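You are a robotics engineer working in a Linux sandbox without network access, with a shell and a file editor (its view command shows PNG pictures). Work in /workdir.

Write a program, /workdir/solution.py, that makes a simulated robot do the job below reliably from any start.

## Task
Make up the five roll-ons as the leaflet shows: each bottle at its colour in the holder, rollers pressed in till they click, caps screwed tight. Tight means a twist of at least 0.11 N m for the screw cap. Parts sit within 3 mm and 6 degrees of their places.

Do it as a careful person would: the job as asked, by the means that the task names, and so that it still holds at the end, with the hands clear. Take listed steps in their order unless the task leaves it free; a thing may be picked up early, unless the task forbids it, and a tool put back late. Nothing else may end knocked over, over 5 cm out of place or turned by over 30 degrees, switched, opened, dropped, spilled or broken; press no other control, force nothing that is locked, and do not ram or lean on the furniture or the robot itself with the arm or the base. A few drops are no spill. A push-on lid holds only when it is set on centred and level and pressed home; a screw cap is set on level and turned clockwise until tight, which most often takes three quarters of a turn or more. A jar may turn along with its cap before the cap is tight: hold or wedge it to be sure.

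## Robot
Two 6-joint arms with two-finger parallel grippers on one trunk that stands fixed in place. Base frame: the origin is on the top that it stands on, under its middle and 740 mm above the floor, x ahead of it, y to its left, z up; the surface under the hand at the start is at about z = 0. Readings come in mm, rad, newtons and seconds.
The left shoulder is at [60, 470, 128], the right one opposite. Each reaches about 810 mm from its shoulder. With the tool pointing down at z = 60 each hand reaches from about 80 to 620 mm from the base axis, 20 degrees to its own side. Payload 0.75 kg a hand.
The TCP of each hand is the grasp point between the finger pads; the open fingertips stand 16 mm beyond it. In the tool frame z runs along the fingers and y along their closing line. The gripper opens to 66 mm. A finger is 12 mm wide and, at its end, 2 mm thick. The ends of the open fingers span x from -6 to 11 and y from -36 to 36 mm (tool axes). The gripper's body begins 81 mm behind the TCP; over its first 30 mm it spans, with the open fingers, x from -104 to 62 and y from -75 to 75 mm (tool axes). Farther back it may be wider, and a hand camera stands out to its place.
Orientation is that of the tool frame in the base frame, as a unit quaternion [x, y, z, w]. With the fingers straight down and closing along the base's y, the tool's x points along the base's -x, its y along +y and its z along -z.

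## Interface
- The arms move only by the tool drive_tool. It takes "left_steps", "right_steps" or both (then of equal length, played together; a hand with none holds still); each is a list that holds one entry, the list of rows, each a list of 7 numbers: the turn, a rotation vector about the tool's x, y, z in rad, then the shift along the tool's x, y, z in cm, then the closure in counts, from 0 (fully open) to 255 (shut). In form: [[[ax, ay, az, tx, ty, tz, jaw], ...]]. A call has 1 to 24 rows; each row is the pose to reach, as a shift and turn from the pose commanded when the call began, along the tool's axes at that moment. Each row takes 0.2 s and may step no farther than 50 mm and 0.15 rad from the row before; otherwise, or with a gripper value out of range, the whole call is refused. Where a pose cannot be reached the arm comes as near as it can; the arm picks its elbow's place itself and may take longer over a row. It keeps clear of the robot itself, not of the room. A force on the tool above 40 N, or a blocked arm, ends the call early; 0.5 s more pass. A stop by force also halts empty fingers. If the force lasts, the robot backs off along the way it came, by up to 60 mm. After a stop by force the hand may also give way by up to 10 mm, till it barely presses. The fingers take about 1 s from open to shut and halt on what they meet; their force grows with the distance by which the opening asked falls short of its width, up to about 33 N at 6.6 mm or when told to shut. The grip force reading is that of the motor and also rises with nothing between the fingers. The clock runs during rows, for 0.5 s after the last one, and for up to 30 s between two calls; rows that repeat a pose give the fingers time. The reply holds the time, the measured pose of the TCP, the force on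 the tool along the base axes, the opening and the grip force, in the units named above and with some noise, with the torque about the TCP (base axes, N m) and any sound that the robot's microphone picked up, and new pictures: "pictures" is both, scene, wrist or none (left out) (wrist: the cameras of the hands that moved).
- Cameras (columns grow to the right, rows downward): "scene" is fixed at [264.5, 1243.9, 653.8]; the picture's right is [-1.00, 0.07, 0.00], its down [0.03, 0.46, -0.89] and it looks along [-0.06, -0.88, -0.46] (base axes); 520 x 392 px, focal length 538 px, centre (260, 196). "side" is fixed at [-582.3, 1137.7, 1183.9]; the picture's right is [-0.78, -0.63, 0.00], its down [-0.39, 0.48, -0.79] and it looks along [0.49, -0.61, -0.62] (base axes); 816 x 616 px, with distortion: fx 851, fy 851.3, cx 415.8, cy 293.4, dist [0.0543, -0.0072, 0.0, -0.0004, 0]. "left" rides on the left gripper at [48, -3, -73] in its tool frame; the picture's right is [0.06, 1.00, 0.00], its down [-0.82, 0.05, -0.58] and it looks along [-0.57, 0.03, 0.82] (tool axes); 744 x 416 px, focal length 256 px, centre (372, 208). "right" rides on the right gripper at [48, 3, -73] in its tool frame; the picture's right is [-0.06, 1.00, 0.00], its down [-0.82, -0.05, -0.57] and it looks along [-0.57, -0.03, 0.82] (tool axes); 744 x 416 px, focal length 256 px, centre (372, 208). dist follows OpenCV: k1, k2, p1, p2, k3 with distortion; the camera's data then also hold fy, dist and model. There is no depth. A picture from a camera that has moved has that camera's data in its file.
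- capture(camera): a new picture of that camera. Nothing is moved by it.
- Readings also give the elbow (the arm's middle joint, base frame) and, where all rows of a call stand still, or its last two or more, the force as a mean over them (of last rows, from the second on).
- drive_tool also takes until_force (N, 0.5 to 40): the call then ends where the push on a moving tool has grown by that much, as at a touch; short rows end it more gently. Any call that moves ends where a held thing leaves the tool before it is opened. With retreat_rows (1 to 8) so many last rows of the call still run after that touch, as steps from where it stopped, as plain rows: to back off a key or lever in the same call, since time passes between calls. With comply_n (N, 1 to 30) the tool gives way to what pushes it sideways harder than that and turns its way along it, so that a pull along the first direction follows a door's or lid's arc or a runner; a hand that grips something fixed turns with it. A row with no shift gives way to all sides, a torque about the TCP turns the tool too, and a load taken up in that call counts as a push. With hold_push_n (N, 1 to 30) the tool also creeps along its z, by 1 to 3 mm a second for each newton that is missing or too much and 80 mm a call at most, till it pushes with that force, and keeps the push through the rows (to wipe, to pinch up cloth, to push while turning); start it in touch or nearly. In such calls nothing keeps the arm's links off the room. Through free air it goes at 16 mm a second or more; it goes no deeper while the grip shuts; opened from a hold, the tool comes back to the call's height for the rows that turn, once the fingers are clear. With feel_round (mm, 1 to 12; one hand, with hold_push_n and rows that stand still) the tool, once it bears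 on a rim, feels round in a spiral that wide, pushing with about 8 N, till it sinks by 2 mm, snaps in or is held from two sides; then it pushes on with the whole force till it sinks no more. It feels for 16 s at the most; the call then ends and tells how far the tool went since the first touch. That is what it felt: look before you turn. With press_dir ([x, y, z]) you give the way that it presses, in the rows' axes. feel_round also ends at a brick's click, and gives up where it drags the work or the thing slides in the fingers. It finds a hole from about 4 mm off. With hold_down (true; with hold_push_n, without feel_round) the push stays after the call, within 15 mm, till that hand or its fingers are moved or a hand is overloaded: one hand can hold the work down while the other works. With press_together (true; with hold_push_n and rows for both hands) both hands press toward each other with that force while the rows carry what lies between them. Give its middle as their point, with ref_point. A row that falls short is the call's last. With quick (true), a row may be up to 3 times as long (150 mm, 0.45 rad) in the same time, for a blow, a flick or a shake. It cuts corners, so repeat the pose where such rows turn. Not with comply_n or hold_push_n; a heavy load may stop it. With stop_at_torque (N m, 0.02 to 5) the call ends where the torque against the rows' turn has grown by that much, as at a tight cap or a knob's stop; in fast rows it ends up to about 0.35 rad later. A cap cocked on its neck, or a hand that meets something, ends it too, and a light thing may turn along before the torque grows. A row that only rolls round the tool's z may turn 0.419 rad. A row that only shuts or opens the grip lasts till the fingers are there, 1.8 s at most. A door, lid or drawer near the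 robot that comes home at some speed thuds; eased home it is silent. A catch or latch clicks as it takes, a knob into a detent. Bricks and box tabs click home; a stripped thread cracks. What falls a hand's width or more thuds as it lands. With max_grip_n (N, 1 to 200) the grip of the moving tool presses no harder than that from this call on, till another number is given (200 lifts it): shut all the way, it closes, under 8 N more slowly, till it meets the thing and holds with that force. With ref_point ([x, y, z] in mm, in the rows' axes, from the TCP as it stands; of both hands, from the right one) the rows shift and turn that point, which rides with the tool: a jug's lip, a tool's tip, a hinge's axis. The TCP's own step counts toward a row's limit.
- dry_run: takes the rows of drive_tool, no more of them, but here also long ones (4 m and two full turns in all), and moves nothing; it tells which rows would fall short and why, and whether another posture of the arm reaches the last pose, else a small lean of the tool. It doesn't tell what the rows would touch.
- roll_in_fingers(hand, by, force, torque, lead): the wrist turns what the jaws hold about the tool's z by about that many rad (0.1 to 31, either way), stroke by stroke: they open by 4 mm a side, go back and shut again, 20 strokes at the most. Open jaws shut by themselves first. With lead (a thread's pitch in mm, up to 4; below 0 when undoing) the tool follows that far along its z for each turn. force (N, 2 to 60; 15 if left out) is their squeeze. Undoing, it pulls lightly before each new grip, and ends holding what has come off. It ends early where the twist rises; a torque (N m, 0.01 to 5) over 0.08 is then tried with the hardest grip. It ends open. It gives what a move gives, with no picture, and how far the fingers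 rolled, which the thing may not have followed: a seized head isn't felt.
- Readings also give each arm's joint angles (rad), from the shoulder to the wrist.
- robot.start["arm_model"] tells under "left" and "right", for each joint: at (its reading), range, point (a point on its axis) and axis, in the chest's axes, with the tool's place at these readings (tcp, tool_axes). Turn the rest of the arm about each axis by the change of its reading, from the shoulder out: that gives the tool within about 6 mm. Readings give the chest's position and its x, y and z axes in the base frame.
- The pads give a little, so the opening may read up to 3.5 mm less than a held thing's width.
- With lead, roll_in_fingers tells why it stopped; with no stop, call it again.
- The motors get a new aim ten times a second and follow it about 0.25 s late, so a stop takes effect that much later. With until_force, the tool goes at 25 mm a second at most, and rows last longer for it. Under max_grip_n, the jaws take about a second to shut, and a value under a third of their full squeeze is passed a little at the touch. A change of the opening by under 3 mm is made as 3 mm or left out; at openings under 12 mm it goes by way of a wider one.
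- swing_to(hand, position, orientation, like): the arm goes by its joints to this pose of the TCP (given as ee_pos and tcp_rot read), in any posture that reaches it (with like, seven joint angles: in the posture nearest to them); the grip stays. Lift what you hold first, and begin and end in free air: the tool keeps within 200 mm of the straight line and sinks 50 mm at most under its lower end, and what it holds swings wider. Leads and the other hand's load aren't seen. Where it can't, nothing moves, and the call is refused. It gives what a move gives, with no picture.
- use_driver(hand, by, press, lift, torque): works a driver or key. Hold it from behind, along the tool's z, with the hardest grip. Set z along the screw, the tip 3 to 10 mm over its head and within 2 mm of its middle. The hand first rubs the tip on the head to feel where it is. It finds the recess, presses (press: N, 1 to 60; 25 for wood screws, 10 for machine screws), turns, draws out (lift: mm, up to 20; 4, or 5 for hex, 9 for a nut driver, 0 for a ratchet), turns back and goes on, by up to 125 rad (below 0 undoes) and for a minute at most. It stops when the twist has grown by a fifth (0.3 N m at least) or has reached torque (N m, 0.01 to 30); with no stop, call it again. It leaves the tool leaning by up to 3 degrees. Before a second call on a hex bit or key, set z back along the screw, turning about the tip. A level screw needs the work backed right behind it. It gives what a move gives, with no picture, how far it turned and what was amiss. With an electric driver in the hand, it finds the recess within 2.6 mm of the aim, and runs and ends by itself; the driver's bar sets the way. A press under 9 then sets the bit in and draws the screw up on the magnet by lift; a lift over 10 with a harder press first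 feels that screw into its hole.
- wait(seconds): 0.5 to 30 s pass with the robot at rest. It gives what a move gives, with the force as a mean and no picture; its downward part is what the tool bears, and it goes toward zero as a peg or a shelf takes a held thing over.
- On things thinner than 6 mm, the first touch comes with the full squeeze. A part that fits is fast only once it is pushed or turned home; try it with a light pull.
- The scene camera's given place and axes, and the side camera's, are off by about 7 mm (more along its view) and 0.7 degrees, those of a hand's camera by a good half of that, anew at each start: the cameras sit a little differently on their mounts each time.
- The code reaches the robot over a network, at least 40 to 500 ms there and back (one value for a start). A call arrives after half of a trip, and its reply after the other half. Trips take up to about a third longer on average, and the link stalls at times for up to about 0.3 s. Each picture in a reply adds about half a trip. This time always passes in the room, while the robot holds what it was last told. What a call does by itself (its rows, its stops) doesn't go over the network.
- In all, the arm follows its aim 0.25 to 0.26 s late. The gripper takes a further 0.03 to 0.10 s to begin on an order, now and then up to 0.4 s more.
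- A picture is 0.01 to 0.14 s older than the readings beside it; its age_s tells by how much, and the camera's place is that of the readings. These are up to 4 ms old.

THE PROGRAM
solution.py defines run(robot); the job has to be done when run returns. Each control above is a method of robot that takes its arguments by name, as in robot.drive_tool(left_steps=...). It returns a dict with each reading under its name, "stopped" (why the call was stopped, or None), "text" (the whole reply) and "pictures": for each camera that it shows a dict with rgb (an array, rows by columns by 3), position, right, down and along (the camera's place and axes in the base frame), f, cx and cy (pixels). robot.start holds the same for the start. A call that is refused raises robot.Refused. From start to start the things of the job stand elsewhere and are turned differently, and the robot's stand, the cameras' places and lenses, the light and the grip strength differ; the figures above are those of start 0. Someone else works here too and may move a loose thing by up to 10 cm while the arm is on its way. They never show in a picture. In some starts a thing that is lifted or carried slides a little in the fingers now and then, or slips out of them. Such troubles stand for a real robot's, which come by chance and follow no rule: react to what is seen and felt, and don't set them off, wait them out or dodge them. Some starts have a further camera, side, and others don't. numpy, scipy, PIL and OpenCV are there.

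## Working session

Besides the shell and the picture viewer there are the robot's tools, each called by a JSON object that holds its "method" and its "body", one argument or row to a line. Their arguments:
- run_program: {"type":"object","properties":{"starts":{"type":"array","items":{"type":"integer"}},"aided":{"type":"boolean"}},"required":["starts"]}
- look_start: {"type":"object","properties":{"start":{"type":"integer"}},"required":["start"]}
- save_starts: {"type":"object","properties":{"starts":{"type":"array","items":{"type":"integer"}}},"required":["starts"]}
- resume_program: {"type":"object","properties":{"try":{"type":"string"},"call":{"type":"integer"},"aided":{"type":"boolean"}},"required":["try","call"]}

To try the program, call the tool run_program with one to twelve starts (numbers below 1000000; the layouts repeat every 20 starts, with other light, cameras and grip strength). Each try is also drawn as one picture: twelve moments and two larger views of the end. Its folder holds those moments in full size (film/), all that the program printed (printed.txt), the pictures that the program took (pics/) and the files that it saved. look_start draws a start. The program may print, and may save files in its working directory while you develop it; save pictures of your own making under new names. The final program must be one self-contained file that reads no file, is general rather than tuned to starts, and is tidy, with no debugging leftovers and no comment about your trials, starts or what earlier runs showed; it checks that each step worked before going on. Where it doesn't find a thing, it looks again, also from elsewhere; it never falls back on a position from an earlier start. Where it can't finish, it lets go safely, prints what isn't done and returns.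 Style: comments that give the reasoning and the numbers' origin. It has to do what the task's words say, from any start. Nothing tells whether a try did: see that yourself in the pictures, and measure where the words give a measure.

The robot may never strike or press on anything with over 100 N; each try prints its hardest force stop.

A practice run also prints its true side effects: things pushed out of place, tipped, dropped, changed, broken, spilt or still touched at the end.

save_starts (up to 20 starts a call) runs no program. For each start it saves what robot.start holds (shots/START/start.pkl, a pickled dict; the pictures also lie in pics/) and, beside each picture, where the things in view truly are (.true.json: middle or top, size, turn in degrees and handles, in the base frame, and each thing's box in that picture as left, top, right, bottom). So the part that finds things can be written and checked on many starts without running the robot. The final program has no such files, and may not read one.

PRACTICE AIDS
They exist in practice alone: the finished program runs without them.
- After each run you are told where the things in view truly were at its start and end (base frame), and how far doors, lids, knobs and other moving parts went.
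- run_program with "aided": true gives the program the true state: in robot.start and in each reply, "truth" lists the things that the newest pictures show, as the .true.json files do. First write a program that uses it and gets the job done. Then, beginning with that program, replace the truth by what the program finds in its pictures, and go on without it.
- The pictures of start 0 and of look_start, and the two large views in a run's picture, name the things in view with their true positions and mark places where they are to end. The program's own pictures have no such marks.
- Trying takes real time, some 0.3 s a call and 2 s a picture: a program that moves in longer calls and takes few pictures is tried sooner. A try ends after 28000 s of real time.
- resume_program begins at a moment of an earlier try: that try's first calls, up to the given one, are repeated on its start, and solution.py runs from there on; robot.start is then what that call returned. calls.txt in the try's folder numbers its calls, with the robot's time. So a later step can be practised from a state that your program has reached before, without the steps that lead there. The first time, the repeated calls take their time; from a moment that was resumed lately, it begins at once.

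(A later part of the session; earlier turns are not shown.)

```bash
cd /workdir/dev && cat p2_see.py
```

```text
from p1_arm import *  # DEV
# ---------------------------------------------------------------- the things

# All sizes were measured in hand-camera pictures. The holder's frame lies on the table under its middle,
# with x along the pockets in the order of their colour patches.
COLOURS = 'red', 'yellow', 'green', 'blue', 'purple'
HOLDER_LENGTH, HOLDER_WIDTH, HOLDER_TOP = 296.0, 76.0, 32.0
PITCH, POCKET, POCKET_Y, POCKET_FLOOR, PATCH_Y = 58.0, 34.7, 5.85, 8.0, -24.6
TRAY, RACK = 4.0, 11.0  # the heights at which parts stand on them
THREAD_LEAD, THREAD_TURN = 2.45, 6 * np.pi  # a cap sinks 7.4 mm in three turns


def ring(radius, z, count=40):
    a = np.arange(count) * 2 * np.pi / count
    return np.c_[radius * np.cos(a), radius * np.sin(a), np.full(count, z)]


def lathe(*profile):
    return np.vstack([ring(radius, z) for radius, z in profile])


def square(half, corner, z):
    corners = ring(corner, z, 20) @ rot(UP * np.pi / 20).T
    return corners + np.sign(corners) * [half - corner, half - corner, 0]


class Kind:
    """A kind of part, in a frame at the middle of its foot.

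    solids: convex hulls that make up its outline, from the foot up; eye: the hull of a mark on its top;
    hold: height of the grip, which the fingertips pass by 6 mm;
    mouth and seat: height of its foot over the bottle's when it enters and when it is home.
    """

    def __init__(self, name, width, solids, eye, hold, mouth, seat):
        self.name, self.width, self.solids, self.eye = name, width, solids, eye
        self.hold, self.mouth, self.seat = hold, mouth, seat
        self.height = max(solid[:, 2].max() for solid in solids)
        self.opening = width + 14  # room for a 3 mm miss, yet clear of the neighbours

    def grasp(self, foot, heading, lean):
        R = upright(heading, lean)
        return Pose(foot + UP * self.hold - R[:, 2] * 10, R)

    def edges(self, view, pose):
        return [(*silhouette(view, pose, solids), any_edge, 0.0) for solids in (self.solids, [self.eye])]


BALL = np.vstack([ring(6.5 * np.cos(a), 20.5 + 6.5 * np.sin(a)) for a in np.linspace(0.28, 1.5, 6)])
BOTTLE = Kind('bottle', 32.0, [np.vstack([square(16, 5, 1), square(16, 5, 54), ring(10.5, 58)]), lathe((10.5, 58), (10.5, 72))],
              eye=ring(8.0, 72.0), hold=38.0, mouth=HOLDER_TOP - POCKET_FLOOR, seat=0.0)
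ROLLER = Kind('roller', 19.0, [lathe((6.8, 3), (6.8, 8.5)), lathe((9.5, 8.5), (9.5, 19.4), (7.2, 22.3)), BALL],
              eye=BALL, hold=18.5, mouth=72.0, seat=63.0)  # so held, the fingertips stay 3.5 mm over the neck
CAP = Kind('cap', 28.8, [lathe((14.4, 0), (14.4, 32.7), (13.3, 34.6))], eye=ring(13.3, 34.6), hold=18.0, mouth=90.0, seat=60.0)
KINDS = BOTTLE, ROLLER, CAP  # the leaflet's order


def stack(count):
    """The solids of a roll-on that has its first 'count' parts, in the bottle's frame."""
    return [solid + UP * kind.seat for kind in KINDS[:count] for solid in kind.solids]


# ---------------------------------------------------------------- fitting outlines to pictures

def hsv(rgb):
    return np.moveaxis(cv2.cvtColor(np.float32(rgb) / 255, cv2.COLOR_RGB2HSV), -1, 0)


def colour_of(rgb):
    """Index into COLOURS for each pixel, or -1. The bands are wide enough for the cameras' colour casts."""
    h, s, v = hsv(rgb)
    bands = [(s > 0.55) & ((h < 16) | (h > 345)), (s > 0.62) & (h > 28) & (h < 60), (s > 0.35) & (h > 80) & (h < 150),
             (s > 0.35) & (h > 190) & (h < 240), (s > 0.25) & (h > 255) & (h < 325)]
    return np.select([band & (v > 0.08) for band in bands], range(5), -1)


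class View:
    """A picture, its camera's pose, and a mask of the pixels that nothing known stands in front of."""

    def __init__(self, picture, camera):
        self.image = cv2.GaussianBlur(np.float32(picture['rgb']), (0, 0), 0.7)
        self.f, self.centre, self.camera = picture['f'], np.array([picture['cx'], picture['cy']]) - 0.5, camera
        self.free = np.zeros(self.image.shape[:2], np.uint8)
        self.free[3:-3, 3:-3] = 1

    def placed(self, camera):
        """The same picture with another camera pose and a mask of its own."""
        view = copy.copy(self)
        view.camera, view.free = camera, self.free.copy()
        return view

    def project(self, points):
        c = (points - self.camera.p) @ self.camera.R
        return c[..., :2] / np.maximum(c[..., 2:], 5.0) * self.f + self.centre

    def on_plane(self, uv, z):
        uv = np.atleast_2d(uv)
        rays = np.c_[(uv - self.centre) / self.f, np.ones(len(uv))] @ self.camera.R.T
        return self.camera.p + rays * (z - self.camera.p[2]) / np.minimum(rays[:, 2:], -0.05)

    def sample(self, uv, image=None):
        uv = np.float32(uv)
        return cv2.remap(self.image if image is None else image, uv[..., 0], uv[..., 1], cv2.INTER_LINEAR)

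    def sees(self, uv):
        return self.sample(uv if uv.ndim == 3 else uv[None], self.free).reshape(uv.shape[:-1]) > 0

    def colours(self, points):
        """The colours at those of the points that are in sight, as a picture of one row."""
        uv = self.project(points)
        return self.sample(uv[None])[:, self.sees(uv)]

    def hide(self, points):
        hull = np.int32(cv2.convexHull(np.float32(self.project(points))))
        cv2.fillPoly(self.free, [hull], 0)
        cv2.polylines(self.free, [hull], True, 0, 5)


# An outline is a list of (model points, their normals in the picture, gate, bias in pixels).
# The gate says from the colours just inside and outside whether an edge can be the one meant.

def any_edge(inside, outside):
    return np.ones(inside.shape[:-1], bool)


def normals(view, pose, points, along):
    t = unit(view.project(pose(points + 0.01 * along)) - view.project(pose(points)) + 1e-9)
    return np.c_[-t[:, 1], t[:, 0]]


def rectangle(view, pose, middle, size, counts):
    points, along = [], []
    for nx, ny in ((1, 0), (-1, 0), (0, 1), (0, -1)):
        length, count = (size[1], counts[0]) if nx else (size[0], counts[1])
        for t in np.linspace(-1, 1, count) * (length / 2 - 2):
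            points.append(np.add(middle, [nx * size[0] / 2 - ny * t, ny * size[1] / 2 + nx * t, 0]))
            along.append([-ny, nx, 0])
    return np.array(points), normals(view, pose, np.array(points), np.array(along))


def silhouette(view, pose, solids):
    """Points about 3 pixels apart round the joint outline of some convex solids."""
    flats = [np.float32(view.project(pose(solid))) for solid in solids]
    hulls = [cv2.convexHull(flat, returnPoints=False)[:, 0] for flat in flats]
    points, outward = [], []
    for k, solid in enumerate(solids):
        loop = np.r_[hulls[k], hulls[k][0]]
        sides = np.diff(flats[k][loop], axis=0)
        way = np.r_[0, np.cumsum(np.linalg.norm(sides, axis=1))]
        at = np.linspace(0, way[-1], int(np.clip(way[-1] / 3, 24, 150)), endpoint=False)
        i = np.searchsorted(way, at, 'right') - 1
        share = ((at - way[i]) / (way[i + 1] - way[i]))[:, None]
        found = solid[loop[i]] * (1 - share) + solid[loop[i + 1]] * share
        keep = np.ones(len(found), bool)
        for other in set(range(len(solids))) - {k}:
            keep &= [cv2.pointPolygonTest(flats[other][hulls[other]], (float(u), float(v)), True) < -1
                     for u, v in view.project(pose(found))]
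        points.append(found[keep])
        outward.append(unit(sides[i][keep])[:, ::-1] * [1, -1])
    return np.vstack(points), np.vstack(outward)


def find_edges(view, uv, normal, width, gate):
    """The best edge within 'width' pixels along each normal: its offset, whether there is one, its strength."""
    steps = np.arange(-width - 3, width + 3.01, 0.5)
    line = uv[:, None] + steps[None, :, None] * normal[:, None]
    beside = normal[:, None, ::-1] * [1, -1]
    profile = (view.sample(line) + view.sample(line + beside) + view.sample(line - beside)) / 3
    strength = np.linalg.norm(profile[:, 7:-5] - profile[:, 5:-7], axis=2)
    ok = np.zeros_like(strength, bool)
    ok[:, 1:-1] = (strength[:, 1:-1] >= strength[:, :-2]) & (strength[:, 1:-1] > strength[:, 2:])
    ok &= gate(profile[:, :-12], profile[:, 12:]) & view.sees(line[:, 6:-6]) & (strength > 3)
    steps = steps[6:-6]
    best = np.argmax(ok * np.sqrt(strength) / (1 + (steps / (1.5 * width)) ** 2), axis=1)
    row, i = np.arange(len(uv)), np.clip(best, 1, len(steps) - 2)
    a, b, c = strength[row, i - 1], strength[row, i], strength[row, i + 1]
    return steps[i] + 0.25 * (a - c) / np.minimum(a - 2 * b + c, -1e-6), ok[row, best], b


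def fit(view, outline, prior, sigma, widths, start=None):
    """The pose at which an outline lies best on the picture's edges, held to the prior by sigma (three
    shifts, three turns). The search narrows through 'widths'. The pose carries how many points found an edge
    within a pixel (count), their share of those in sight (support), and the fit's information matrix."""
    pose, pull = (start or prior).nudged(np.zeros(6)), np.diag(1 / np.square(sigma))
    for width in widths:
        pieces = []
        for points, normal, gate, bias in outline(view, pose):
            if len(points):
                uv = view.project(pose(points))
                shift, found, strength = find_edges(view, uv + bias * normal, normal, width, gate)
                pieces.append((points, normal, np.sum(uv * normal, axis=1) + shift, found, strength, view.sees(uv)))
        points, normal, target, found, strength, seen = map(np.concatenate, zip(*pieces))

        def miss(trial):
            return np.sum(view.project(trial(points)) * normal, axis=1) - target

        for _ in range(3):
            r = miss(pose)
            J = np.array([(miss(pose.nudged(step * 1e-4)) - r) / 1e-4 for step in np.eye(6)]).T
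            weight = found * strength / (strength + 6) / (1 + (r / (0.3 * width)) ** 2) ** 1.5
            info = J.T @ (J * weight[:, None])
            pose = pose.nudged(-np.linalg.solve(info + pull, J.T @ (weight * r) + pull @ pose.minus(prior)))
    pose.count = int(np.sum(found & seen & (np.abs(miss(pose)) < 1.0)))
    pose.support, pose.info = pose.count / max(seen.sum(), 0.5 * len(seen)), info
    return pose


def best_of(poses):
    return max(poses, key=lambda pose: pose.support)


# ---------------------------------------------------------------- outlines

# Three straight edges of a finger's tip as its own camera sees them (tool frame, the +y finger, shut).
FINGER_EDGES = np.array([[[8.66, 3.11, 13.6], [14.67, 15.75, -16.0]], [[5.5, 0.0, 16.3], [0.0, 0.08, 15.6]],
                         [[-2.78, 0.37, 12.6], [-18.57, 4.68, -31.6]]])
# Two hulls that cover a finger in that camera's picture.
FINGER_HULLS = (np.array([[8.2, 0, 16.5], [8.2, 2.2, 16.5], [-1.6, 0, 16], [17.5, 21.5, -29], [-25, 6.5, -50],
                          [-25, 40, -50], [17.5, 8, -29]]),
                np.array([[17.5, 8, -29], [22, 30, -36], [20, 80, -30], [-25, 6.5, -50], [-25, 80, -50],
                          [25, 10, -60], [25, 80, -60], [0, 8, -75]]))


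def finger_outline(gap):
    def black_on_light(inside, outside):
        return (inside.mean(-1) < np.minimum(0.5 * outside.mean(-1), 65)) & (outside.mean(-1) > 45)

    def outline(view, pose):
        pieces = []
        for sign, ((a, b), count, way) in itertools.product((1, -1), zip(FINGER_EDGES, (16, 6, 16), (-1, 1, 1))):
            points = (np.linspace(a, b, count) + SIDEWAYS * gap / 2) * [1, sign, 1]
            pieces.append((points, normals(view, pose, points, (b - a) * [1, sign, 1] * sign * way), black_on_light, 0.0))
        return pieces
    return outline


def patch_outline(view, pose):
    def gate(k):
        return lambda inside, outside: (colour_of(inside) == k) & (colour_of(outside) < 0) & (outside.max(-1) > 40)
    return [(*rectangle(view, pose, [(k - 2) * PITCH, PATCH_Y, HOLDER_TOP + 0.45], (32, 15), (6, 12)), gate(k), 0.0)
            for k in range(5)]


def holder_outline(view, pose):
    """The patches, the top's rim and the pockets, whose chamfered edges show half a pixel inside."""
    def plain(inside, outside):
        return (colour_of(inside) < 0) & (colour_of(outside) < 0) & (np.minimum(inside.max(-1), outside.max(-1)) > 38)
    rim = (*rectangle(view, pose, UP * HOLDER_TOP, (HOLDER_LENGTH, HOLDER_WIDTH), (16, 50)), plain, 0.0)
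    pockets = [(*rectangle(view, pose, [(k - 2) * PITCH, POCKET_Y, HOLDER_TOP], (POCKET, POCKET), (8, 8)), plain, -0.55)
               for k in range(5)]
    return patch_outline(view, pose) + [rim] + pockets


def stack_outline(count):
    """What stands out of the holder of a roll-on that has its first 'count' parts."""
    def outline(view, pose):
        top = KINDS[count - 1]
        points, normal = silhouette(view, pose, stack(count))
        shown = points[:, 2] > BOTTLE.mouth + 4
        pieces = [(points[shown], normal[shown]), silhouette(view, pose, [top.eye + UP * top.seat])]
        if top is not BOTTLE:
            pieces.append(silhouette(view, pose, [solid + UP * top.seat for solid in top.solids[top is ROLLER:]]))
        return [(*piece, any_edge, 0.0) for piece in pieces]
    return outline


# ---------------------------------------------------------------- finding things

def blobs(mask, least):
    mask = cv2.morphologyEx(np.uint8(mask), cv2.MORPH_OPEN, np.ones((3, 3)))
    contours = cv2.findContours(mask, cv2.RETR_EXTERNAL, cv2.CHAIN_APPROX_NONE)[0]
    return [np.float32(contour[:, 0]) for contour in contours if cv2.contourArea(contour) >= least]


def spot_holder(view):
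    """A rough pose from the longest row of 32 x 15 mm patches in the right order, or None."""
    colours, marks, row = colour_of(view.image), [], []
    for k in range(5):
        for contour in blobs(colours == k, 40):
            flat = np.float32(view.on_plane(contour, HOLDER_TOP)[:, :2])
            middle, (a, b), angle = cv2.minAreaRect(flat)
            if 24 < max(a, b) < 42 and 10 < min(a, b) < 21 and cv2.contourArea(flat) > 0.75 * a * b:
                marks.append((k, np.array(middle), np.radians(angle + 90 * (a < b))))
    for (k, middle, angle), (k2, middle2, _) in itertools.combinations(marks, 2):
        step = (middle2 - middle) / max(k2 - k, 1e-3)
        if 48 < np.linalg.norm(step) < 70 and abs(np.sin(angle - np.arctan2(step[1], step[0]))) < 0.3:
            row = max(row, [mark for mark in marks if apart(middle + (mark[0] - k) * step, mark[1]) < 9], key=len)
    if len(row) < 2:
        return None
    step, middle = np.polyfit([mark[0] - 2 for mark in row], [mark[1] for mark in row], 1)
    R = rot(UP * np.arctan2(step[1], step[0]))
    middle = view.camera.p + (np.r_[middle, HOLDER_TOP] - view.camera.p) * PITCH / np.linalg.norm(step)
    return Pose(middle - R @ [0, PATCH_Y, HOLDER_TOP], R)


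def fit_holder(view, guess, tilt=0.003, height=1.0):
    """The holder's pose near a guess. The patches can't be mistaken, so they go first if enough is seen of them."""
    level, sigma = standing([*guess.p[:2], 0], guess.yaw), [20, 20, height, tilt, tilt, 0.1]
    pose = fit(view, patch_outline, level, sigma, (10, 6, 3), guess)
    if pose.count < 30:
        pose = fit(view, holder_outline, level, [3, 3, height, tilt, tilt, 0.01], (5, 3), guess)
    return fit(view, holder_outline, level, sigma, (2.5, 2, 2), pose)


def fit_standing(view, kind, guess, spread, widths):
    if kind is ROLLER and guess.p[2] > RACK / 2:  # its stem is hidden in the rack
        kind = copy.copy(ROLLER)
        kind.solids = ROLLER.solids[1:]
    return fit(view, kind.edges, standing(guess.p, guess.yaw), [spread, spread, 1.5, 0.003, 0.003, 0.1 if kind is BOTTLE else 1e-3], widths)


def rough_bottles(view, colour):
    """Upright bottles fitted to the blobs of a colour that have about a bottle's size."""
    def gate(inside, outside):
        return (colour_of(inside) == colour) & (colour_of(outside) != colour)

    def outline(view, pose):
        return [(*silhouette(view, pose, BOTTLE.solids), gate, 0.0)]

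    for contour in blobs((colour_of(view.image) == colour) & (view.free > 0), 150):
        moments = cv2.moments(cv2.convexHull(contour))
        p = view.on_plane(np.array([moments['m10'], moments['m01']]) / moments['m00'], 46)[0]
        if 500 < moments['m00'] * ((p - view.camera.p) @ view.camera.R[:, 2] / view.f) ** 2 < 5000:
            yield best_of(fit(view, outline, standing([*p[:2], TRAY], yaw), [8, 8, 1, 0.003, 0.003, 0.3],
                              (12, 8, 5, 3, 2)) for yaw in np.arange(4) * np.pi / 8)


def rough_rounds(view, kind, z):
    """Likely middles of caps' tops or rollers' balls at height z, in the picture laid flat at that height.
    Round a cap's top all edges face its middle. A roller has such edges too, though faint on the pale table,
    and its mirror ball is full of edges that run every way."""
    scale = max(0.5, (view.camera.p[2] - z) / 300)
    grid = np.arange(-260, 261) * scale
    middle = view.on_plane(view.centre - [0, 90], z)[0]
    xs, ys = np.meshgrid(middle[0] + grid, middle[1] + grid)
    uv = view.project(np.dstack([xs, ys, np.full(xs.shape, z)]))
    flat, free = view.sample(uv), cv2.erode(view.sample(uv, view.free), np.ones((3, 3)))
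    gx, gy = cv2.Sobel(flat, -1, 1, 0) / 8, cv2.Sobel(flat, -1, 0, 1) / 8
    xx, yy, xy = (np.sum(product, axis=2) for product in (gx * gx, gy * gy, gx * gy))
    weight = free / (xx + yy + 9.0)  # any edge clear of the grain counts as one
    level, slanted, either = (xx - yy) * weight, 2 * xy * weight, (xx + yy) * weight
    reach = int((kind.width / 2 + 2) / scale)
    kx, ky = np.meshgrid(*[np.arange(-reach, reach + 1) * scale] * 2)
    r, angle = np.hypot(kx, ky), 2 * np.arctan2(ky, kx)

    def mean(image, region, factor=1.0):
        return cv2.filter2D(image, -1, region * factor / region.sum())

    band = np.abs(r - 14) < 1.5 * max(scale, 0.8) if kind is CAP else np.abs(r - 7.5) < 3
    score = mean(level, band, np.cos(angle)) + mean(slanted, band, np.sin(angle))
    if kind is ROLLER:
        score = (score + mean(either, r < 6.5) - np.hypot(mean(level, r < 6.5), mean(slanted, r < 6.5))) / 2
    peaks = np.argwhere((score == cv2.dilate(score, np.ones((2 * reach + 1,) * 2))) & (score > 0.38))
    return [np.array([xs[i, j], ys[i, j], z]) for i, j in sorted(peaks, key=lambda ij: -score[tuple(ij)])[:14]]


def on_blue_tray(view, p):
    """Whether the blue within 45 mm of p lies round it, and not only to one side."""
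    around = np.vstack([ring(radius, TRAY, 60) for radius in range(15, 46, 5)]) + [p[0], p[1], 0]
    uv = view.project(around)
    blue = np.float32(around[view.sees(uv) & (colour_of(view.sample(uv[None]))[0] == COLOURS.index('blue')), :2])
    return len(blue) > 10 and cv2.pointPolygonTest(cv2.convexHull(blue), (float(p[0]), float(p[1])), True) > -3


def looks_like(view, kind, pose):
    """Whether the colours within a fitted outline are the part's: a cap's top is gold; a roller is grey all
    over, and its ball is as bright as its shoulder but mottled, unlike a hole or a glare."""
    if kind is BOTTLE:
        return True
    radii, z = ((3, 7, 11), kind.height) if kind is CAP else ((1.5, 3, 4.5), 24)
    top, shoulder = view.colours(pose(np.vstack([ring(r, z, 16) for r in radii]))), view.colours(pose(ring(8.6, 20.5)))
    if top.size < 100 or not shoulder.size:
        return False
    hue, saturation, light = hsv(top)
    if kind is CAP:
        return np.mean((hue > 20) & (hue < 70) & (saturation > 0.3)) > 0.6
    return (max(np.median(saturation), np.median(hsv(shoulder)[1])) < 0.45 and light.std() > 0.14 * light.mean()
            and np.median(light) > 0.65 * np.median(hsv(shoulder)[2]))


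def spot(view, kind):
    """The parts of a kind that stand in the picture, each with its colour if it is a bottle."""
    if kind is BOTTLE:
        mark, rough = 40.0, [(pose.p + UP * 40, pose.yaw, k) for k in range(5) for pose in rough_bottles(view, k)]
    else:
        mark = 34.0 if kind is CAP else 22.0
        rough = [(p, 0.0, None) for p in rough_rounds(view, kind, mark + TRAY)]
    parts = []
    for p, yaw, colour in rough:
        foot = TRAY / 2 if kind is BOTTLE else 0.0 if not on_blue_tray(view, p) else RACK if kind is ROLLER else TRAY
        part = fit_standing(view, kind, standing(view.on_plane(view.project(p), foot + mark)[0] - UP * mark, yaw), 2, (4, 3, 2))
        part.colour = colour
        if part.support > 0.45 and looks_like(view, kind, part):
            parts.append(part)
    return parts


def is_bare(view, p, radius):
    """Whether the picture shows plain, light table all round p: no edge, no tray, nothing lying there."""
    grid = np.arange(-radius, radius + 1, 3.0)
    xs, ys = np.meshgrid(p[0] + grid, p[1] + grid)
    uv = view.project(np.dstack([xs, ys, 0 * xs]))
    patch, seen = view.sample(uv), view.sees(uv)
    if seen.mean() < 0.9:
        return False
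    _, saturation, value = hsv(patch)
    steps = np.hypot(*np.gradient(value))[seen] / np.median(value)
    return steps.max() < 0.08 and np.median(saturation) < 0.5 and np.median(value) > 0.2
```

```bash
cd /workdir/dev && cat p3_hand.py p4_job.py
```

```text
from p2_see import *  # DEV
# ---------------------------------------------------------------- hands

# The hand cameras' nominal poses in the tool frame; each start's own are found from the fingertips.
MOUNTS = {'left': Pose([47.6, -3.0, -72.9], rot([-0.4900, -0.4619, 1.4592])),
          'right': Pose([47.8, 3.0, -73.2], rot([-0.4690, -0.4978, 1.5740]))}
TRAVEL_HEIGHT = 175.0  # a carried bottle's foot then passes 25 mm over a capped one


def hand_hull(gap):
    """Points on the parts of the hand that come down lowest: fingers, camera and the body's underside."""
    fingers = [[x, sign * (gap / 2 + y), z] for sign in (1, -1) for z, y, xs in
               ((16, 2, (-2, 8)), (-4, 11, (-8, 12)), (-24, 19, (-15, 17)), (-50, 26, (-25, 0, 20))) for x in xs]
    camera = [[x, y, z] for x, z in ((65, -61), (48, -73)) for y in (-22, 0, 22)]
    body = [[x, y, -81] for x in np.linspace(-104, 62, 9) for y in np.linspace(-75, 75, 8)]
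    return np.array(fingers + camera + body)


class Hand(Arm):
    """An arm with its camera. 'kind' tells what it carries; 'gripped' and 'held' are that part's poses in
    the tool frame when it was taken and when it was last seen."""

    def __init__(self, robot, side):
        super().__init__(robot, side)
        self.mount, self.kind, self.gripped, self.held = MOUNTS[side], None, None, None

    def play(self, aims, **options):
        super().play(aims, **options)
        if self.kind and self.gap < self.kind.width - 6:
            kind, self.kind = self.kind, None
            raise Trouble('the %s slipped out of the fingers' % kind.name)

    def look(self):
        picture = self.robot.capture(camera=self.side)['pictures'][self.side]
        view = View(picture, self.tool * self.mount)
        for hull, sign in itertools.product(FINGER_HULLS, (1, -1)):
            view.hide(self.tool((hull + SIDEWAYS * self.gap / 2) * [1, sign, 1]))
        if self.kind:
            self.see_held(view)
        return view

    def find_mount(self, view):
        """Where the camera sits, from where it sees the open fingertips."""
        own = view.placed(MOUNTS[self.side])
        own.free[3:-3, 3:-3] = 1
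        fingers = fit(own, finger_outline(self.gap), Pose(), [5, 5, 5, 0.006, 0.006, 0.006], (30, 20, 10, 5, 3, 2))
        return fingers.inverse() * own.camera, fingers.support

    def travel(self, tool):
        """To a pose, or as near to its axes as the arm gets: up, across and down."""
        here = self.tool
        if apart(tool.p, here.p) > 15 or np.linalg.norm(tool.minus(here)[3:]) > 0.5:
            for end in (here, tool):
                if end.p[2] < TRAVEL_HEIGHT - 10:
                    self.move(self.eased(Pose([*end.p[:2], TRAVEL_HEIGHT], end.R)))
        self.move(self.eased(tool))

    def park(self):
        """Out of the other hand's way."""
        if self.tool.p[1] * self.sign < 290 or self.tool.p[2] < TRAVEL_HEIGHT - 10:
            self.travel(Pose([250, self.sign * 330, 200], upright(-self.sign * np.pi / 2)))

    def close_on(self, kind, part):
        """Shuts the fingers, which centre and square the part between them."""
        self.grip(0)
        if not kind.width - 3.5 < self.gap < kind.width + 1:  # the pads give by up to 3.5 mm
            self.grip(kind.opening)
            raise Trouble('the fingers did not shut on the %s' % kind.name)
        self.gripped = self.tool.inverse() * standing(part.p, heading_of(self.tool.R))
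        self.gripped.p[1] = 0
        self.kind, self.held = kind, self.gripped

    def let_go(self):
        self.relax()
        kind, self.kind = self.kind, None
        self.grip(kind.opening)

    def leave(self):
        """Lets go and rises till the fingertips are 14 mm over the part."""
        rise = self.kind.height - self.kind.hold + 20
        self.let_go()
        self.move(self.eased(self.tool.raised(rise)), 15)

    def see_held(self, view):
        """Fits the carried part anew, as it may have slid down, and hides it in the view."""
        own, down = view.placed(self.mount), -self.gripped.R[:, 2]
        slid = (self.held.p - self.gripped.p) @ down
        slides = slid + np.r_[0, np.arange(-3, self.kind.hold - slid, 2.5)]
        fits = [fit(own, self.kind.edges, Pose(self.gripped.p + down * slide, self.gripped.R),
                    [1.0, 0.5, 1.5, 0.01, 0.02, 0.005], (5, 3, 2)) for slide in slides]
        best = max(fits, key=lambda pose: pose.support)
        self.held = best if best.support > fits[0].support + 0.08 else fits[0]
        for solid in self.kind.solids:
            view.hide((self.tool * self.held)(solid))

    def pose_for(self, foot, yaw):
        """The tool pose at which the carried part stands upright at foot."""
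        return standing(foot, yaw) * self.held.inverse()
from p3_hand import *  # DEV
# ---------------------------------------------------------------- the job

LEANS = -np.arange(0, 0.56, 0.03)
# Headings for a grip, best first: a quarter turn from the direction given, then further and further off.
SQUARELY = np.pi / 2 * np.array([1, -1, 2, 0])
ALL_ROUND = np.array([side * np.pi / 2 + np.pi / 12 * k for k in sorted(range(-5, 7), key=abs) for side in (1, -1)])
SHORTEST_STROKE = 1.2
CAP_TORQUE = 0.17  # half as much again as the 0.11 N m asked for


def turned_about_grip(tool, lean, angle):
    """The tool turned clockwise, seen from above, about the axis of the part that it grips with this lean."""
    R = rot(upright(0, lean).T @ UP * -angle)
    return tool * Pose(UP * 10 - R @ UP * 10, R)


class Job:
    def __init__(self, robot):
        self.left, self.right = self.hands = Hand(robot, 'left'), Hand(robot, 'right')
        self.holder = None
        self.done = [0] * 5  # how many parts each roll-on has
        self.turned = 0.0  # how far the cap in work has been screwed on
        # Places to look from, with the camera nearly straight down; between them they cover the table.
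        self.lookouts = [(hand, Pose([x, hand.sign * y, 190], upright(-hand.sign * np.pi / 2, 0.4)))
                         for x, y in ((300, 340), (290, 200), (260, 70), (170, 220), (370, 150), (300, 450))
                         for hand in self.hands]

    def pocket(self, k):
        return self.holder * Pose([(k - 2) * PITCH, POCKET_Y, POCKET_FLOOR])

    def alone(self, hand):
        for other in self.hands:
            if other is not hand:
                other.park()

    def look(self, hand, but=None):
        """A picture in which the roll-ons in the holder are masked."""
        view = hand.look()
        for k, count in enumerate(self.done):
            for solid in stack(count) if k != but else ():
                view.hide(self.pocket(k)(np.maximum(solid, [-np.inf, -np.inf, BOTTLE.mouth])))
        return view

    # ------------------------------------------------------------ calibration

    def sight(self, hand, view):
        """The holder's pose in the tool frame and its weight, as a list of one or none."""
        guess = spot_holder(view)
        pose = guess and fit_holder(view, guess, tilt=0.1, height=20)
        if not pose or pose.count < 120:
            return []
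        self.holder = self.holder or pose
        play = np.diag(np.square([0.7, 0.7, 0.5, 0.004, 0.004, 0.004]))  # the joints' backlash
        spread = np.linalg.inv(pose.info + 1e-6 * np.eye(6)) + play
        return [(hand, hand.q, hand.tool.inverse() * pose, np.linalg.cholesky(np.linalg.inv(spread)).T)]

    def calibrate(self, sights):
        """The joints' errors and the holder's pose for which all sights show one level holder on the table."""
        sigma = np.r_[np.tile([0.02, 0.015, 0.02, 0.05, 0.05, 0.05], 2), 1e3, 1e3, 1e3]

        def misses(x):
            errors, holder = {self.left: x[:6], self.right: x[6:12]}, standing([x[12], x[13], 0], x[14])
            return np.concatenate([weight @ (hand.fk(q + errors[hand]) * seen).minus(holder)
                                   for hand, q, seen, weight in sights] + [x / sigma])

        x = np.r_[self.left.error, self.right.error, self.holder.p[:2], self.holder.yaw]
        for _ in range(4):
            r = misses(x)
            J = np.array([(misses(x + step * 1e-5) - r) / 1e-5 for step in np.eye(15)]).T
            x -= np.linalg.lstsq(J, r, rcond=None)[0]
        self.left.error, self.right.error, self.holder = x[:6], x[6:12], standing([x[12], x[13], 0], x[14])
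        return np.linalg.norm(misses(x)[:-15].reshape(-1, 6), axis=1)

    def viewpoint(self, hand, heading, view):
        """The pose with this heading from which most of the holder is in sight, or None."""
        marks = self.holder([[(k - 2) * PITCH, PATCH_Y + dy, HOLDER_TOP] for k in range(5) for dy in (0, 45)])
        own, best = view.placed(hand.mount), (4, None)
        for along, back, lean in itertools.product((-60, 0, 60), range(0, 201, 50), (-0.2, 0, 0.3)):
            p = self.holder([along, 0, 140])
            tool = Pose(p + back * unit((hand.shoulder - p) * [1, 1, 0]), upright(heading, lean))
            score = own.sees(own.project(tool.inverse()(marks))).sum() - 0.01 * back - 0.005 * abs(along) - abs(lean)
            if score > best[0] and np.hypot(*tool.p[:2]) > 170 and hand.reaches(tool):  # 170: clear of the trunk
                best = score, tool
        return best[1]

    def survey(self):
        """Finds the cameras' mounts, the holder and, from views of it with the wrists turned, the joints' errors."""
        sights = []
        for hand in self.hands:
            self.alone(hand)
            first, sure = [], False
            for x, y, z, heading, lean in ((260, 150, 220, 1, 0.5), (260, 40, 190, -1, 0), (260, 40, 190, 1, 0.5),
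                                           (260, 280, 220, 1, 0.5), (200, 100, 200, -1, 0)):
                hand.move(hand.eased(Pose([x, hand.sign * y, z], upright(hand.sign * heading * np.pi / 2, lean))))
                view = hand.look()
                mount, support = hand.find_mount(view)
                if support > 0.6:
                    hand.mount, sure = mount, True
                first = self.sight(hand, view.placed(hand.tool * hand.mount))
                if sure and (first or sights):
                    break
            sights += first
            if not sights or not sure:
                raise Trouble('the holder was not found')
            self.calibrate(sights)
            for heading in hand.sign * np.array([0.9, -0.2, -1.3, -2.4]):
                tool = self.viewpoint(hand, heading, view)
                if tool:
                    hand.move(tool)
                    sights += self.sight(hand, hand.look())
                    self.calibrate(sights)

    # ------------------------------------------------------------ choosing grips

    def obstacles(self, kind=None, parts=(), but=None):
        """Upright boxes (pose, half sizes, top) round the holder, the roll-ons in it and some loose parts."""
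        boxes = [(self.holder, (HOLDER_LENGTH / 2, HOLDER_WIDTH / 2), HOLDER_TOP)]
        boxes += [(self.pocket(k), (np.abs(solid[:, 0]).max(),) * 2, POCKET_FLOOR + solid[:, 2].max())
                  for k, count in enumerate(self.done) if k != but for solid in stack(count)]
        return boxes + [(part, (kind.width / 2,) * 2, part.p[2] + kind.height) for part in parts]

    @staticmethod
    def fits(hand, tool, gap, boxes, rise, margin=3.0):
        """Whether the hand can stand at a pose, and rise from it, without coming near a box."""
        if not (hand.reaches(tool) and hand.reaches(tool.raised(rise)) and abs(hand.solve(tool)[5]) < 2.85):
            return False
        hull = tool(hand_hull(gap))
        return not any(np.any(np.all(np.abs(pose.inverse()(hull)[:, :2]) < np.add(half, margin), axis=1)
                              & (hull[:, 2] < top + 3)) for pose, half, top in boxes)

    def grip_at(self, hand, kind, part, others, leans=LEANS, margin=3.0):
        """The least lean, and the best heading for it, to take a standing part; None if there is none."""
        boxes = self.obstacles(kind, others)
        headings = wrap(part.yaw, np.pi / 2) + SQUARELY if kind is BOTTLE else ALL_ROUND
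        for lean, heading in itertools.product(leans, headings):
            tool = kind.grasp(part.p, heading, lean)
            if self.fits(hand, tool, kind.opening, boxes, 40, margin):
                return lean, heading
        return None

    def grip_for(self, hand, kind, k):
        """The same, to put a part on roll-on k. With a cap there must also be room for a stroke."""
        foot, boxes = self.pocket(k)(UP * kind.seat), self.obstacles(but=k)
        turns = np.linspace(0, SHORTEST_STROKE, 4) if kind is CAP else [0]
        for lean, heading in itertools.product(LEANS, self.holder.yaw + (SQUARELY if kind is BOTTLE else ALL_ROUND)):
            tools = [kind.grasp(foot, heading - turn, lean) for turn in turns]
            if all(self.fits(hand, tool, kind.opening, boxes, kind.mouth - kind.seat + 8) for tool in tools):
                return lean, heading
        return None

    # ------------------------------------------------------------ fetching

    def loose_parts(self, hand, kind):
        """The parts of a kind that the hand's camera sees standing outside the holder."""
        view = self.look(hand)
        view.hide(self.holder(list(itertools.product(*np.outer([HOLDER_LENGTH, HOLDER_WIDTH], [-0.5, 0.5]), (0, HOLDER_TOP)))))
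        return spot(view, kind)

    @staticmethod
    def wanted(parts, kind, k, support):
        return [part for part in parts if (kind is not BOTTLE or part.colour == k) and part.support > support and 60 < part.p[0] < 480]

    def search(self, kind, k):
        """Looks from one lookout after the other. Returns the part, and the others of its kind near it."""
        for hand, tool in self.lookouts:
            self.alone(hand)
            hand.set_jaw(FULL_GAP)
            hand.travel(tool)
            parts = self.loose_parts(hand, kind)
            if self.wanted(parts, kind, k, 0.62):
                self.lookouts.sort(key=lambda lookout: lookout[1] is not tool)
                part = best_of(self.wanted(parts, kind, k, 0.62))
                return part, [other for other in parts if other is not part]
        raise Trouble('no %s was found' % kind.name)

    def take(self, hand, kind, k, part, others, lean):
        """Takes a standing part. It may have been moved meanwhile, so it is found again from above and once
        more when it stands between the fingers."""
        self.alone(hand)
        hand.set_jaw(kind.opening)
        hover = kind.height - kind.hold + 30
        for _ in range(4):
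            grip = self.grip_at(hand, kind, part, others, [lean])
            if not grip:
                raise Trouble('the %s can not be gripped where it stands' % kind.name)
            above = kind.grasp(part.p, grip[1], lean).raised(hover)
            if apart(above.p, hand.tool.p) < 8 and abs(wrap(grip[1] - heading_of(hand.tool.R))) < 0.3 and hand.tool.p[2] < above.p[2] + 8:
                break
            hand.travel(above)
            parts = self.loose_parts(hand, kind)
            if not self.wanted(parts, kind, k, 0.5):
                raise Trouble('the %s is no longer there' % kind.name)
            part = min(self.wanted(parts, kind, k, 0.5), key=lambda other: apart(other.p, part.p))
            others = [other for other in parts if other is not part]
        else:
            raise Trouble('the %s does not stay in one place' % kind.name)
        hand.move(hand.eased(above), 15)
        hand.move(kind.grasp(part.p, grip[1], lean), 10, until_force=15)
        if hand.stopped:
            raise Trouble('the fingers met something')
        hand.move(kind.grasp(part.p, grip[1], lean), within=1.0)
        seen = fit_standing(self.look(hand), kind, part, 3, (8, 5, 3, 2))
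        if seen.support < 0.4:
            raise Trouble('the %s is not between the fingers' % kind.name)
        if apart(seen.p, hand.tool(UP * 10)) > 2:
            hand.move(kind.grasp(seen.p, grip[1], lean), within=1.0)
        hand.close_on(kind, seen)

    def bare_place(self, hand, taker, lean):
        """A place on bare table where the hand can stand its part and the taker can grip it with this lean."""
        kind, holder, looked = hand.kind, self.holder.inverse(), []
        grid = [np.array([x, y, 0.0]) for x in range(150, 346, 15) for y in range(-210, 211, 15)]
        grid = [p for p in sorted(grid, key=lambda p: apart(p, (230, 0)))
                if np.any(np.abs(holder(p)[:2]) > (HOLDER_LENGTH / 2 + 35, HOLDER_WIDTH / 2 + 35))]

        def usable(p):
            for yaw in ALL_ROUND if self.grip_at(taker, CAP if kind is BOTTLE else kind, Pose(p), (), [lean], 10) else ():
                if (self.fits(hand, hand.pose_for(p, yaw), kind.opening, self.obstacles(), 40, 10)
                        and self.grip_at(taker, kind, standing(p, yaw), (), [lean], 10)):
                    return standing(p, yaw)
            return None

        for p in grid:
            under = all(apart(p, other) > 50 for other in looked) and usable(p)
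            if under:
                looked.append(p)
                above = hand.pose_for(under.p, under.yaw)
                hand.travel(Pose([*(above.p - 25 * above.R[:, 0])[:2], TRAVEL_HEIGHT], above.R))  # the part hides less so
                view = self.look(hand)
                room = 36.0 if len(looked) < 3 else 27.0
                place = next(filter(None, (usable(p) for p in grid if is_bare(view, p, room))), None)
                if place:
                    return place
        raise Trouble('there is no bare place for the %s' % kind.name)

    def set_down(self, hand, taker, lean):
        """Stands the carried part on the table for the taker, and returns its pose there."""
        place = self.bare_place(hand, taker, lean)
        hand.travel(hand.pose_for(place.p + UP * 25, place.yaw))
        hand.look()
        hand.move(hand.pose_for(place.p - UP * 4, place.yaw), 5, until_force=12)
        part = standing([*(hand.tool * hand.held).p[:2], 0], place.yaw)
        hand.leave()
        return part

    # ------------------------------------------------------------ putting together

    def see_base(self, view, kind, k, guess):
        """The frame of roll-on k as this picture shows it, or None: its pocket for a bottle, else the bottle."""
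        if kind is BOTTLE:
            offset = self.holder.inverse() * self.pocket(k)
            holder = fit_holder(view, guess * offset.inverse())
            return holder * offset if holder.count > 60 else None
        base = fit(view, stack_outline(KINDS.index(kind)), guess, [2, 2, 1, 0.005, 0.005, 0.05], (8, 5, 3, 2))
        return base if base.support > 0.5 else None

    def offer(self, hand, k, heading):
        """Brings the carried part down to 4 mm over its opening, looking at both on the way."""
        kind, base = hand.kind, self.pocket(k)
        above = hand.pose_for(base(UP * kind.mouth), heading)
        hand.travel(Pose([*above.p[:2], TRAVEL_HEIGHT], above.R))
        for tries, height in enumerate((22, 4, 4, 4, 4, 4, 4)):
            seen = self.see_base(self.look(hand, but=k), kind, k, base)
            if not seen and tries < 2:  # lower down, the part itself may hide the place
                raise Trouble('the %s place is not where it was' % COLOURS[k])
            base = seen or base
            if kind is BOTTLE:
                heading += wrap(base.yaw - heading, np.pi / 2)
            miss = (hand.tool * hand.held).minus(standing(base(UP * (kind.mouth + 4)), heading))
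            if tries > 1 and np.hypot(*miss[:2]) < 0.4 + 0.15 * tries and abs(miss[2]) < 3:
                break
            hand.move(hand.eased(hand.pose_for(base(UP * (kind.mouth + height)), heading)), 15, within=3 if height > 4 else 0.6)
        return base, heading

    def lower(self, hand, base, heading, height):
        """Lowers the carried part to a height over the base. Where it catches on a rim, the hand feels round."""
        goal = hand.pose_for(base(UP * (height - 2)), heading)
        for attempt in range(4):
            hand.move(goal, 4, until_force=12)
            if hand.tool.p[2] < goal.p[2] + 6:
                return
            if attempt:
                self.press(hand, 12, feel_round=4)
        raise Trouble('the %s does not go in' % hand.kind.name)

    @staticmethod
    def press(hand, force, **options):
        hand.play([hand.aim] * 12, hold_push_n=force, press_dir=hand.down, **options)

    def click_in(self, hand):
        for force in (16, 23, 30):
            if 'snap' in hand.sounds:
                return
            self.press(hand, force)
        if 'snap' not in hand.sounds:
            raise Trouble('the roller did not click')

    def swing(self, hand, k, lean, tool, way):
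        """Motor angles for turning about the grip as far as reach, wrist and neighbours allow."""
        path, boxes = [hand.solve(tool)], self.obstacles(but=k)
        while len(path) <= 44:
            turned = turned_about_grip(tool, lean, way * 0.125 * len(path))
            q = hand.solve(turned)
            if not self.fits(hand, turned, CAP.opening, boxes, 0, 0) or abs(q[5] - path[-1][5]) > 1:
                break
            path.append(q)
        return path[1:]

    def screw(self, hand, k, base, lean):
        """Turns the cap stroke by stroke till it stalls, and stalls again at once in a fresh grip."""
        for stroke in itertools.count():
            path, gained = self.swing(hand, k, lean, hand.tool, 1), 0.0
            if path:
                hand.follow(path, stop_at_torque=CAP_TORQUE, hold_push_n=4, press_dir=hand.down)
                gained = 0.125 * (1 + np.argmin([abs(q[5] - hand.q[5]) for q in path]))
            self.turned += gained
            if stroke and path and hand.stopped and gained < 0.7:
                break
            if self.turned > THREAD_TURN + 8:
                raise Trouble('the cap does not get tight')
            heading = heading_of(hand.tool.R)
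            hand.let_go()
            foot = base(UP * self.rest(CAP))
            back = self.swing(hand, k, lean, CAP.grasp(foot, heading, lean), -1)
            if len(back) < 6:
                raise Trouble('there is no room to turn the cap')
            hand.follow(back)
            hand.move(hand.fk(back[-1] + hand.error), within=1.2)
            hand.close_on(CAP, Pose(foot))
        hand.look()  # DEBUG
        hand.move(turned_about_grip(hand.tool, lean, -0.04))
        if self.turned < THREAD_TURN - 2:
            raise Trouble('the cap stalls before it is down')

    def rest(self, kind):
        """The height over the bottle's foot at which the part now being added rests under its own weight."""
        return kind.seat + {BOTTLE: 0.0, ROLLER: 1.5, CAP: max(THREAD_TURN - self.turned, 0) * THREAD_LEAD / (2 * np.pi)}[kind]

    def inspect(self, hand, kind, k, lean, heading):
        """Looks at roll-on k from above its grip. Returns the bottle's pose if this part is on it, else None."""
        hand.set_jaw(kind.opening)
        hand.travel(kind.grasp(self.pocket(k)(UP * kind.seat), heading, lean).raised(kind.height - kind.hold + 30))
        view = self.look(hand, but=k)
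        base = fit(view, stack_outline(KINDS.index(kind) + 1), self.pocket(k), [2, 2, 1, 0.005, 0.005, 0.08], (8, 5, 3, 2))
        self.last = base  # DEBUG
        return base if base.support > 0.55 else None

    def fetch(self, kind, k, grips):
        """Has a hand that reaches roll-on k take the part. If that hand can't get at the part as it needs to
        hold it, the part goes by way of the table."""
        part, others = self.search(kind, k)
        hand = min(grips, key=lambda hand: (-grips[hand][0], not self.grip_at(hand, kind, part, others, grips[hand][:1])))
        lean = grips[hand][0]
        if not self.grip_at(hand, kind, part, others, [lean]):
            takes = {giver: grip[0] for giver in self.hands for grip in [self.grip_at(giver, kind, part, others)] if grip}
            if not takes:
                raise Trouble('the %s is out of reach' % kind.name)
            giver = max(takes, key=takes.get)
            self.take(giver, kind, k, part, others, takes[giver])
            part, others = self.set_down(giver, hand, lean), ()
        self.take(hand, kind, k, part, others, lean)
        return hand

    def add(self, kind, k):
        """Puts the next part on roll-on k."""
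        grips = {hand: grip for hand in self.hands for grip in [self.grip_for(hand, kind, k)] if grip}
        if not grips:
            raise Trouble('the %s place is out of reach' % COLOURS[k])
        hand = self.fetch(kind, k, grips)
        lean, heading = grips[hand]
        base, heading = self.offer(hand, k, heading)
        hand.sounds.clear()
        self.turned = 0.0
        self.lower(hand, base, heading, self.rest(kind))
        if kind is ROLLER:
            self.click_in(hand)
        if kind is CAP:
            self.screw(hand, k, base, lean)
        hand.leave()
        if not self.inspect(hand, kind, k, lean, heading):
            raise Trouble('the %s does not sit as it should' % kind.name)
        self.done[k] += 1

    def clear_hands(self):
        """After trouble: stands any carried part on the table and lifts the hands clear."""
        for hand in self.hands:
            if hand.kind is CAP and self.turned:
                hand.leave()
            if hand.kind:
                self.alone(hand)
                self.set_down(hand, hand, 0.0)
            hand.move(hand.eased(Pose([*hand.tool.p[:2], max(hand.tool.p[2], TRAVEL_HEIGHT)], hand.tool.R)))

    def work(self):
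        for kind, k in itertools.product(KINDS, range(5)):
            if self.done[k] != KINDS.index(kind): continue
            self.turned = 0.0
            for attempts_left in reversed(range(3)):
                try:
                    self.add(kind, k)
                    break
                except Trouble as trouble:
                    print('%s %s: %s' % (COLOURS[k], kind.name, trouble))
                    self.clear_hands()
                    if not attempts_left:
                        raise


def run(robot):
    job = Job(robot)
    try:
        job.survey()
        job.work()
    except Trouble as trouble:
        print('Not finished, since %s.' % trouble)
    for hand in job.hands:
        hand.park()
```

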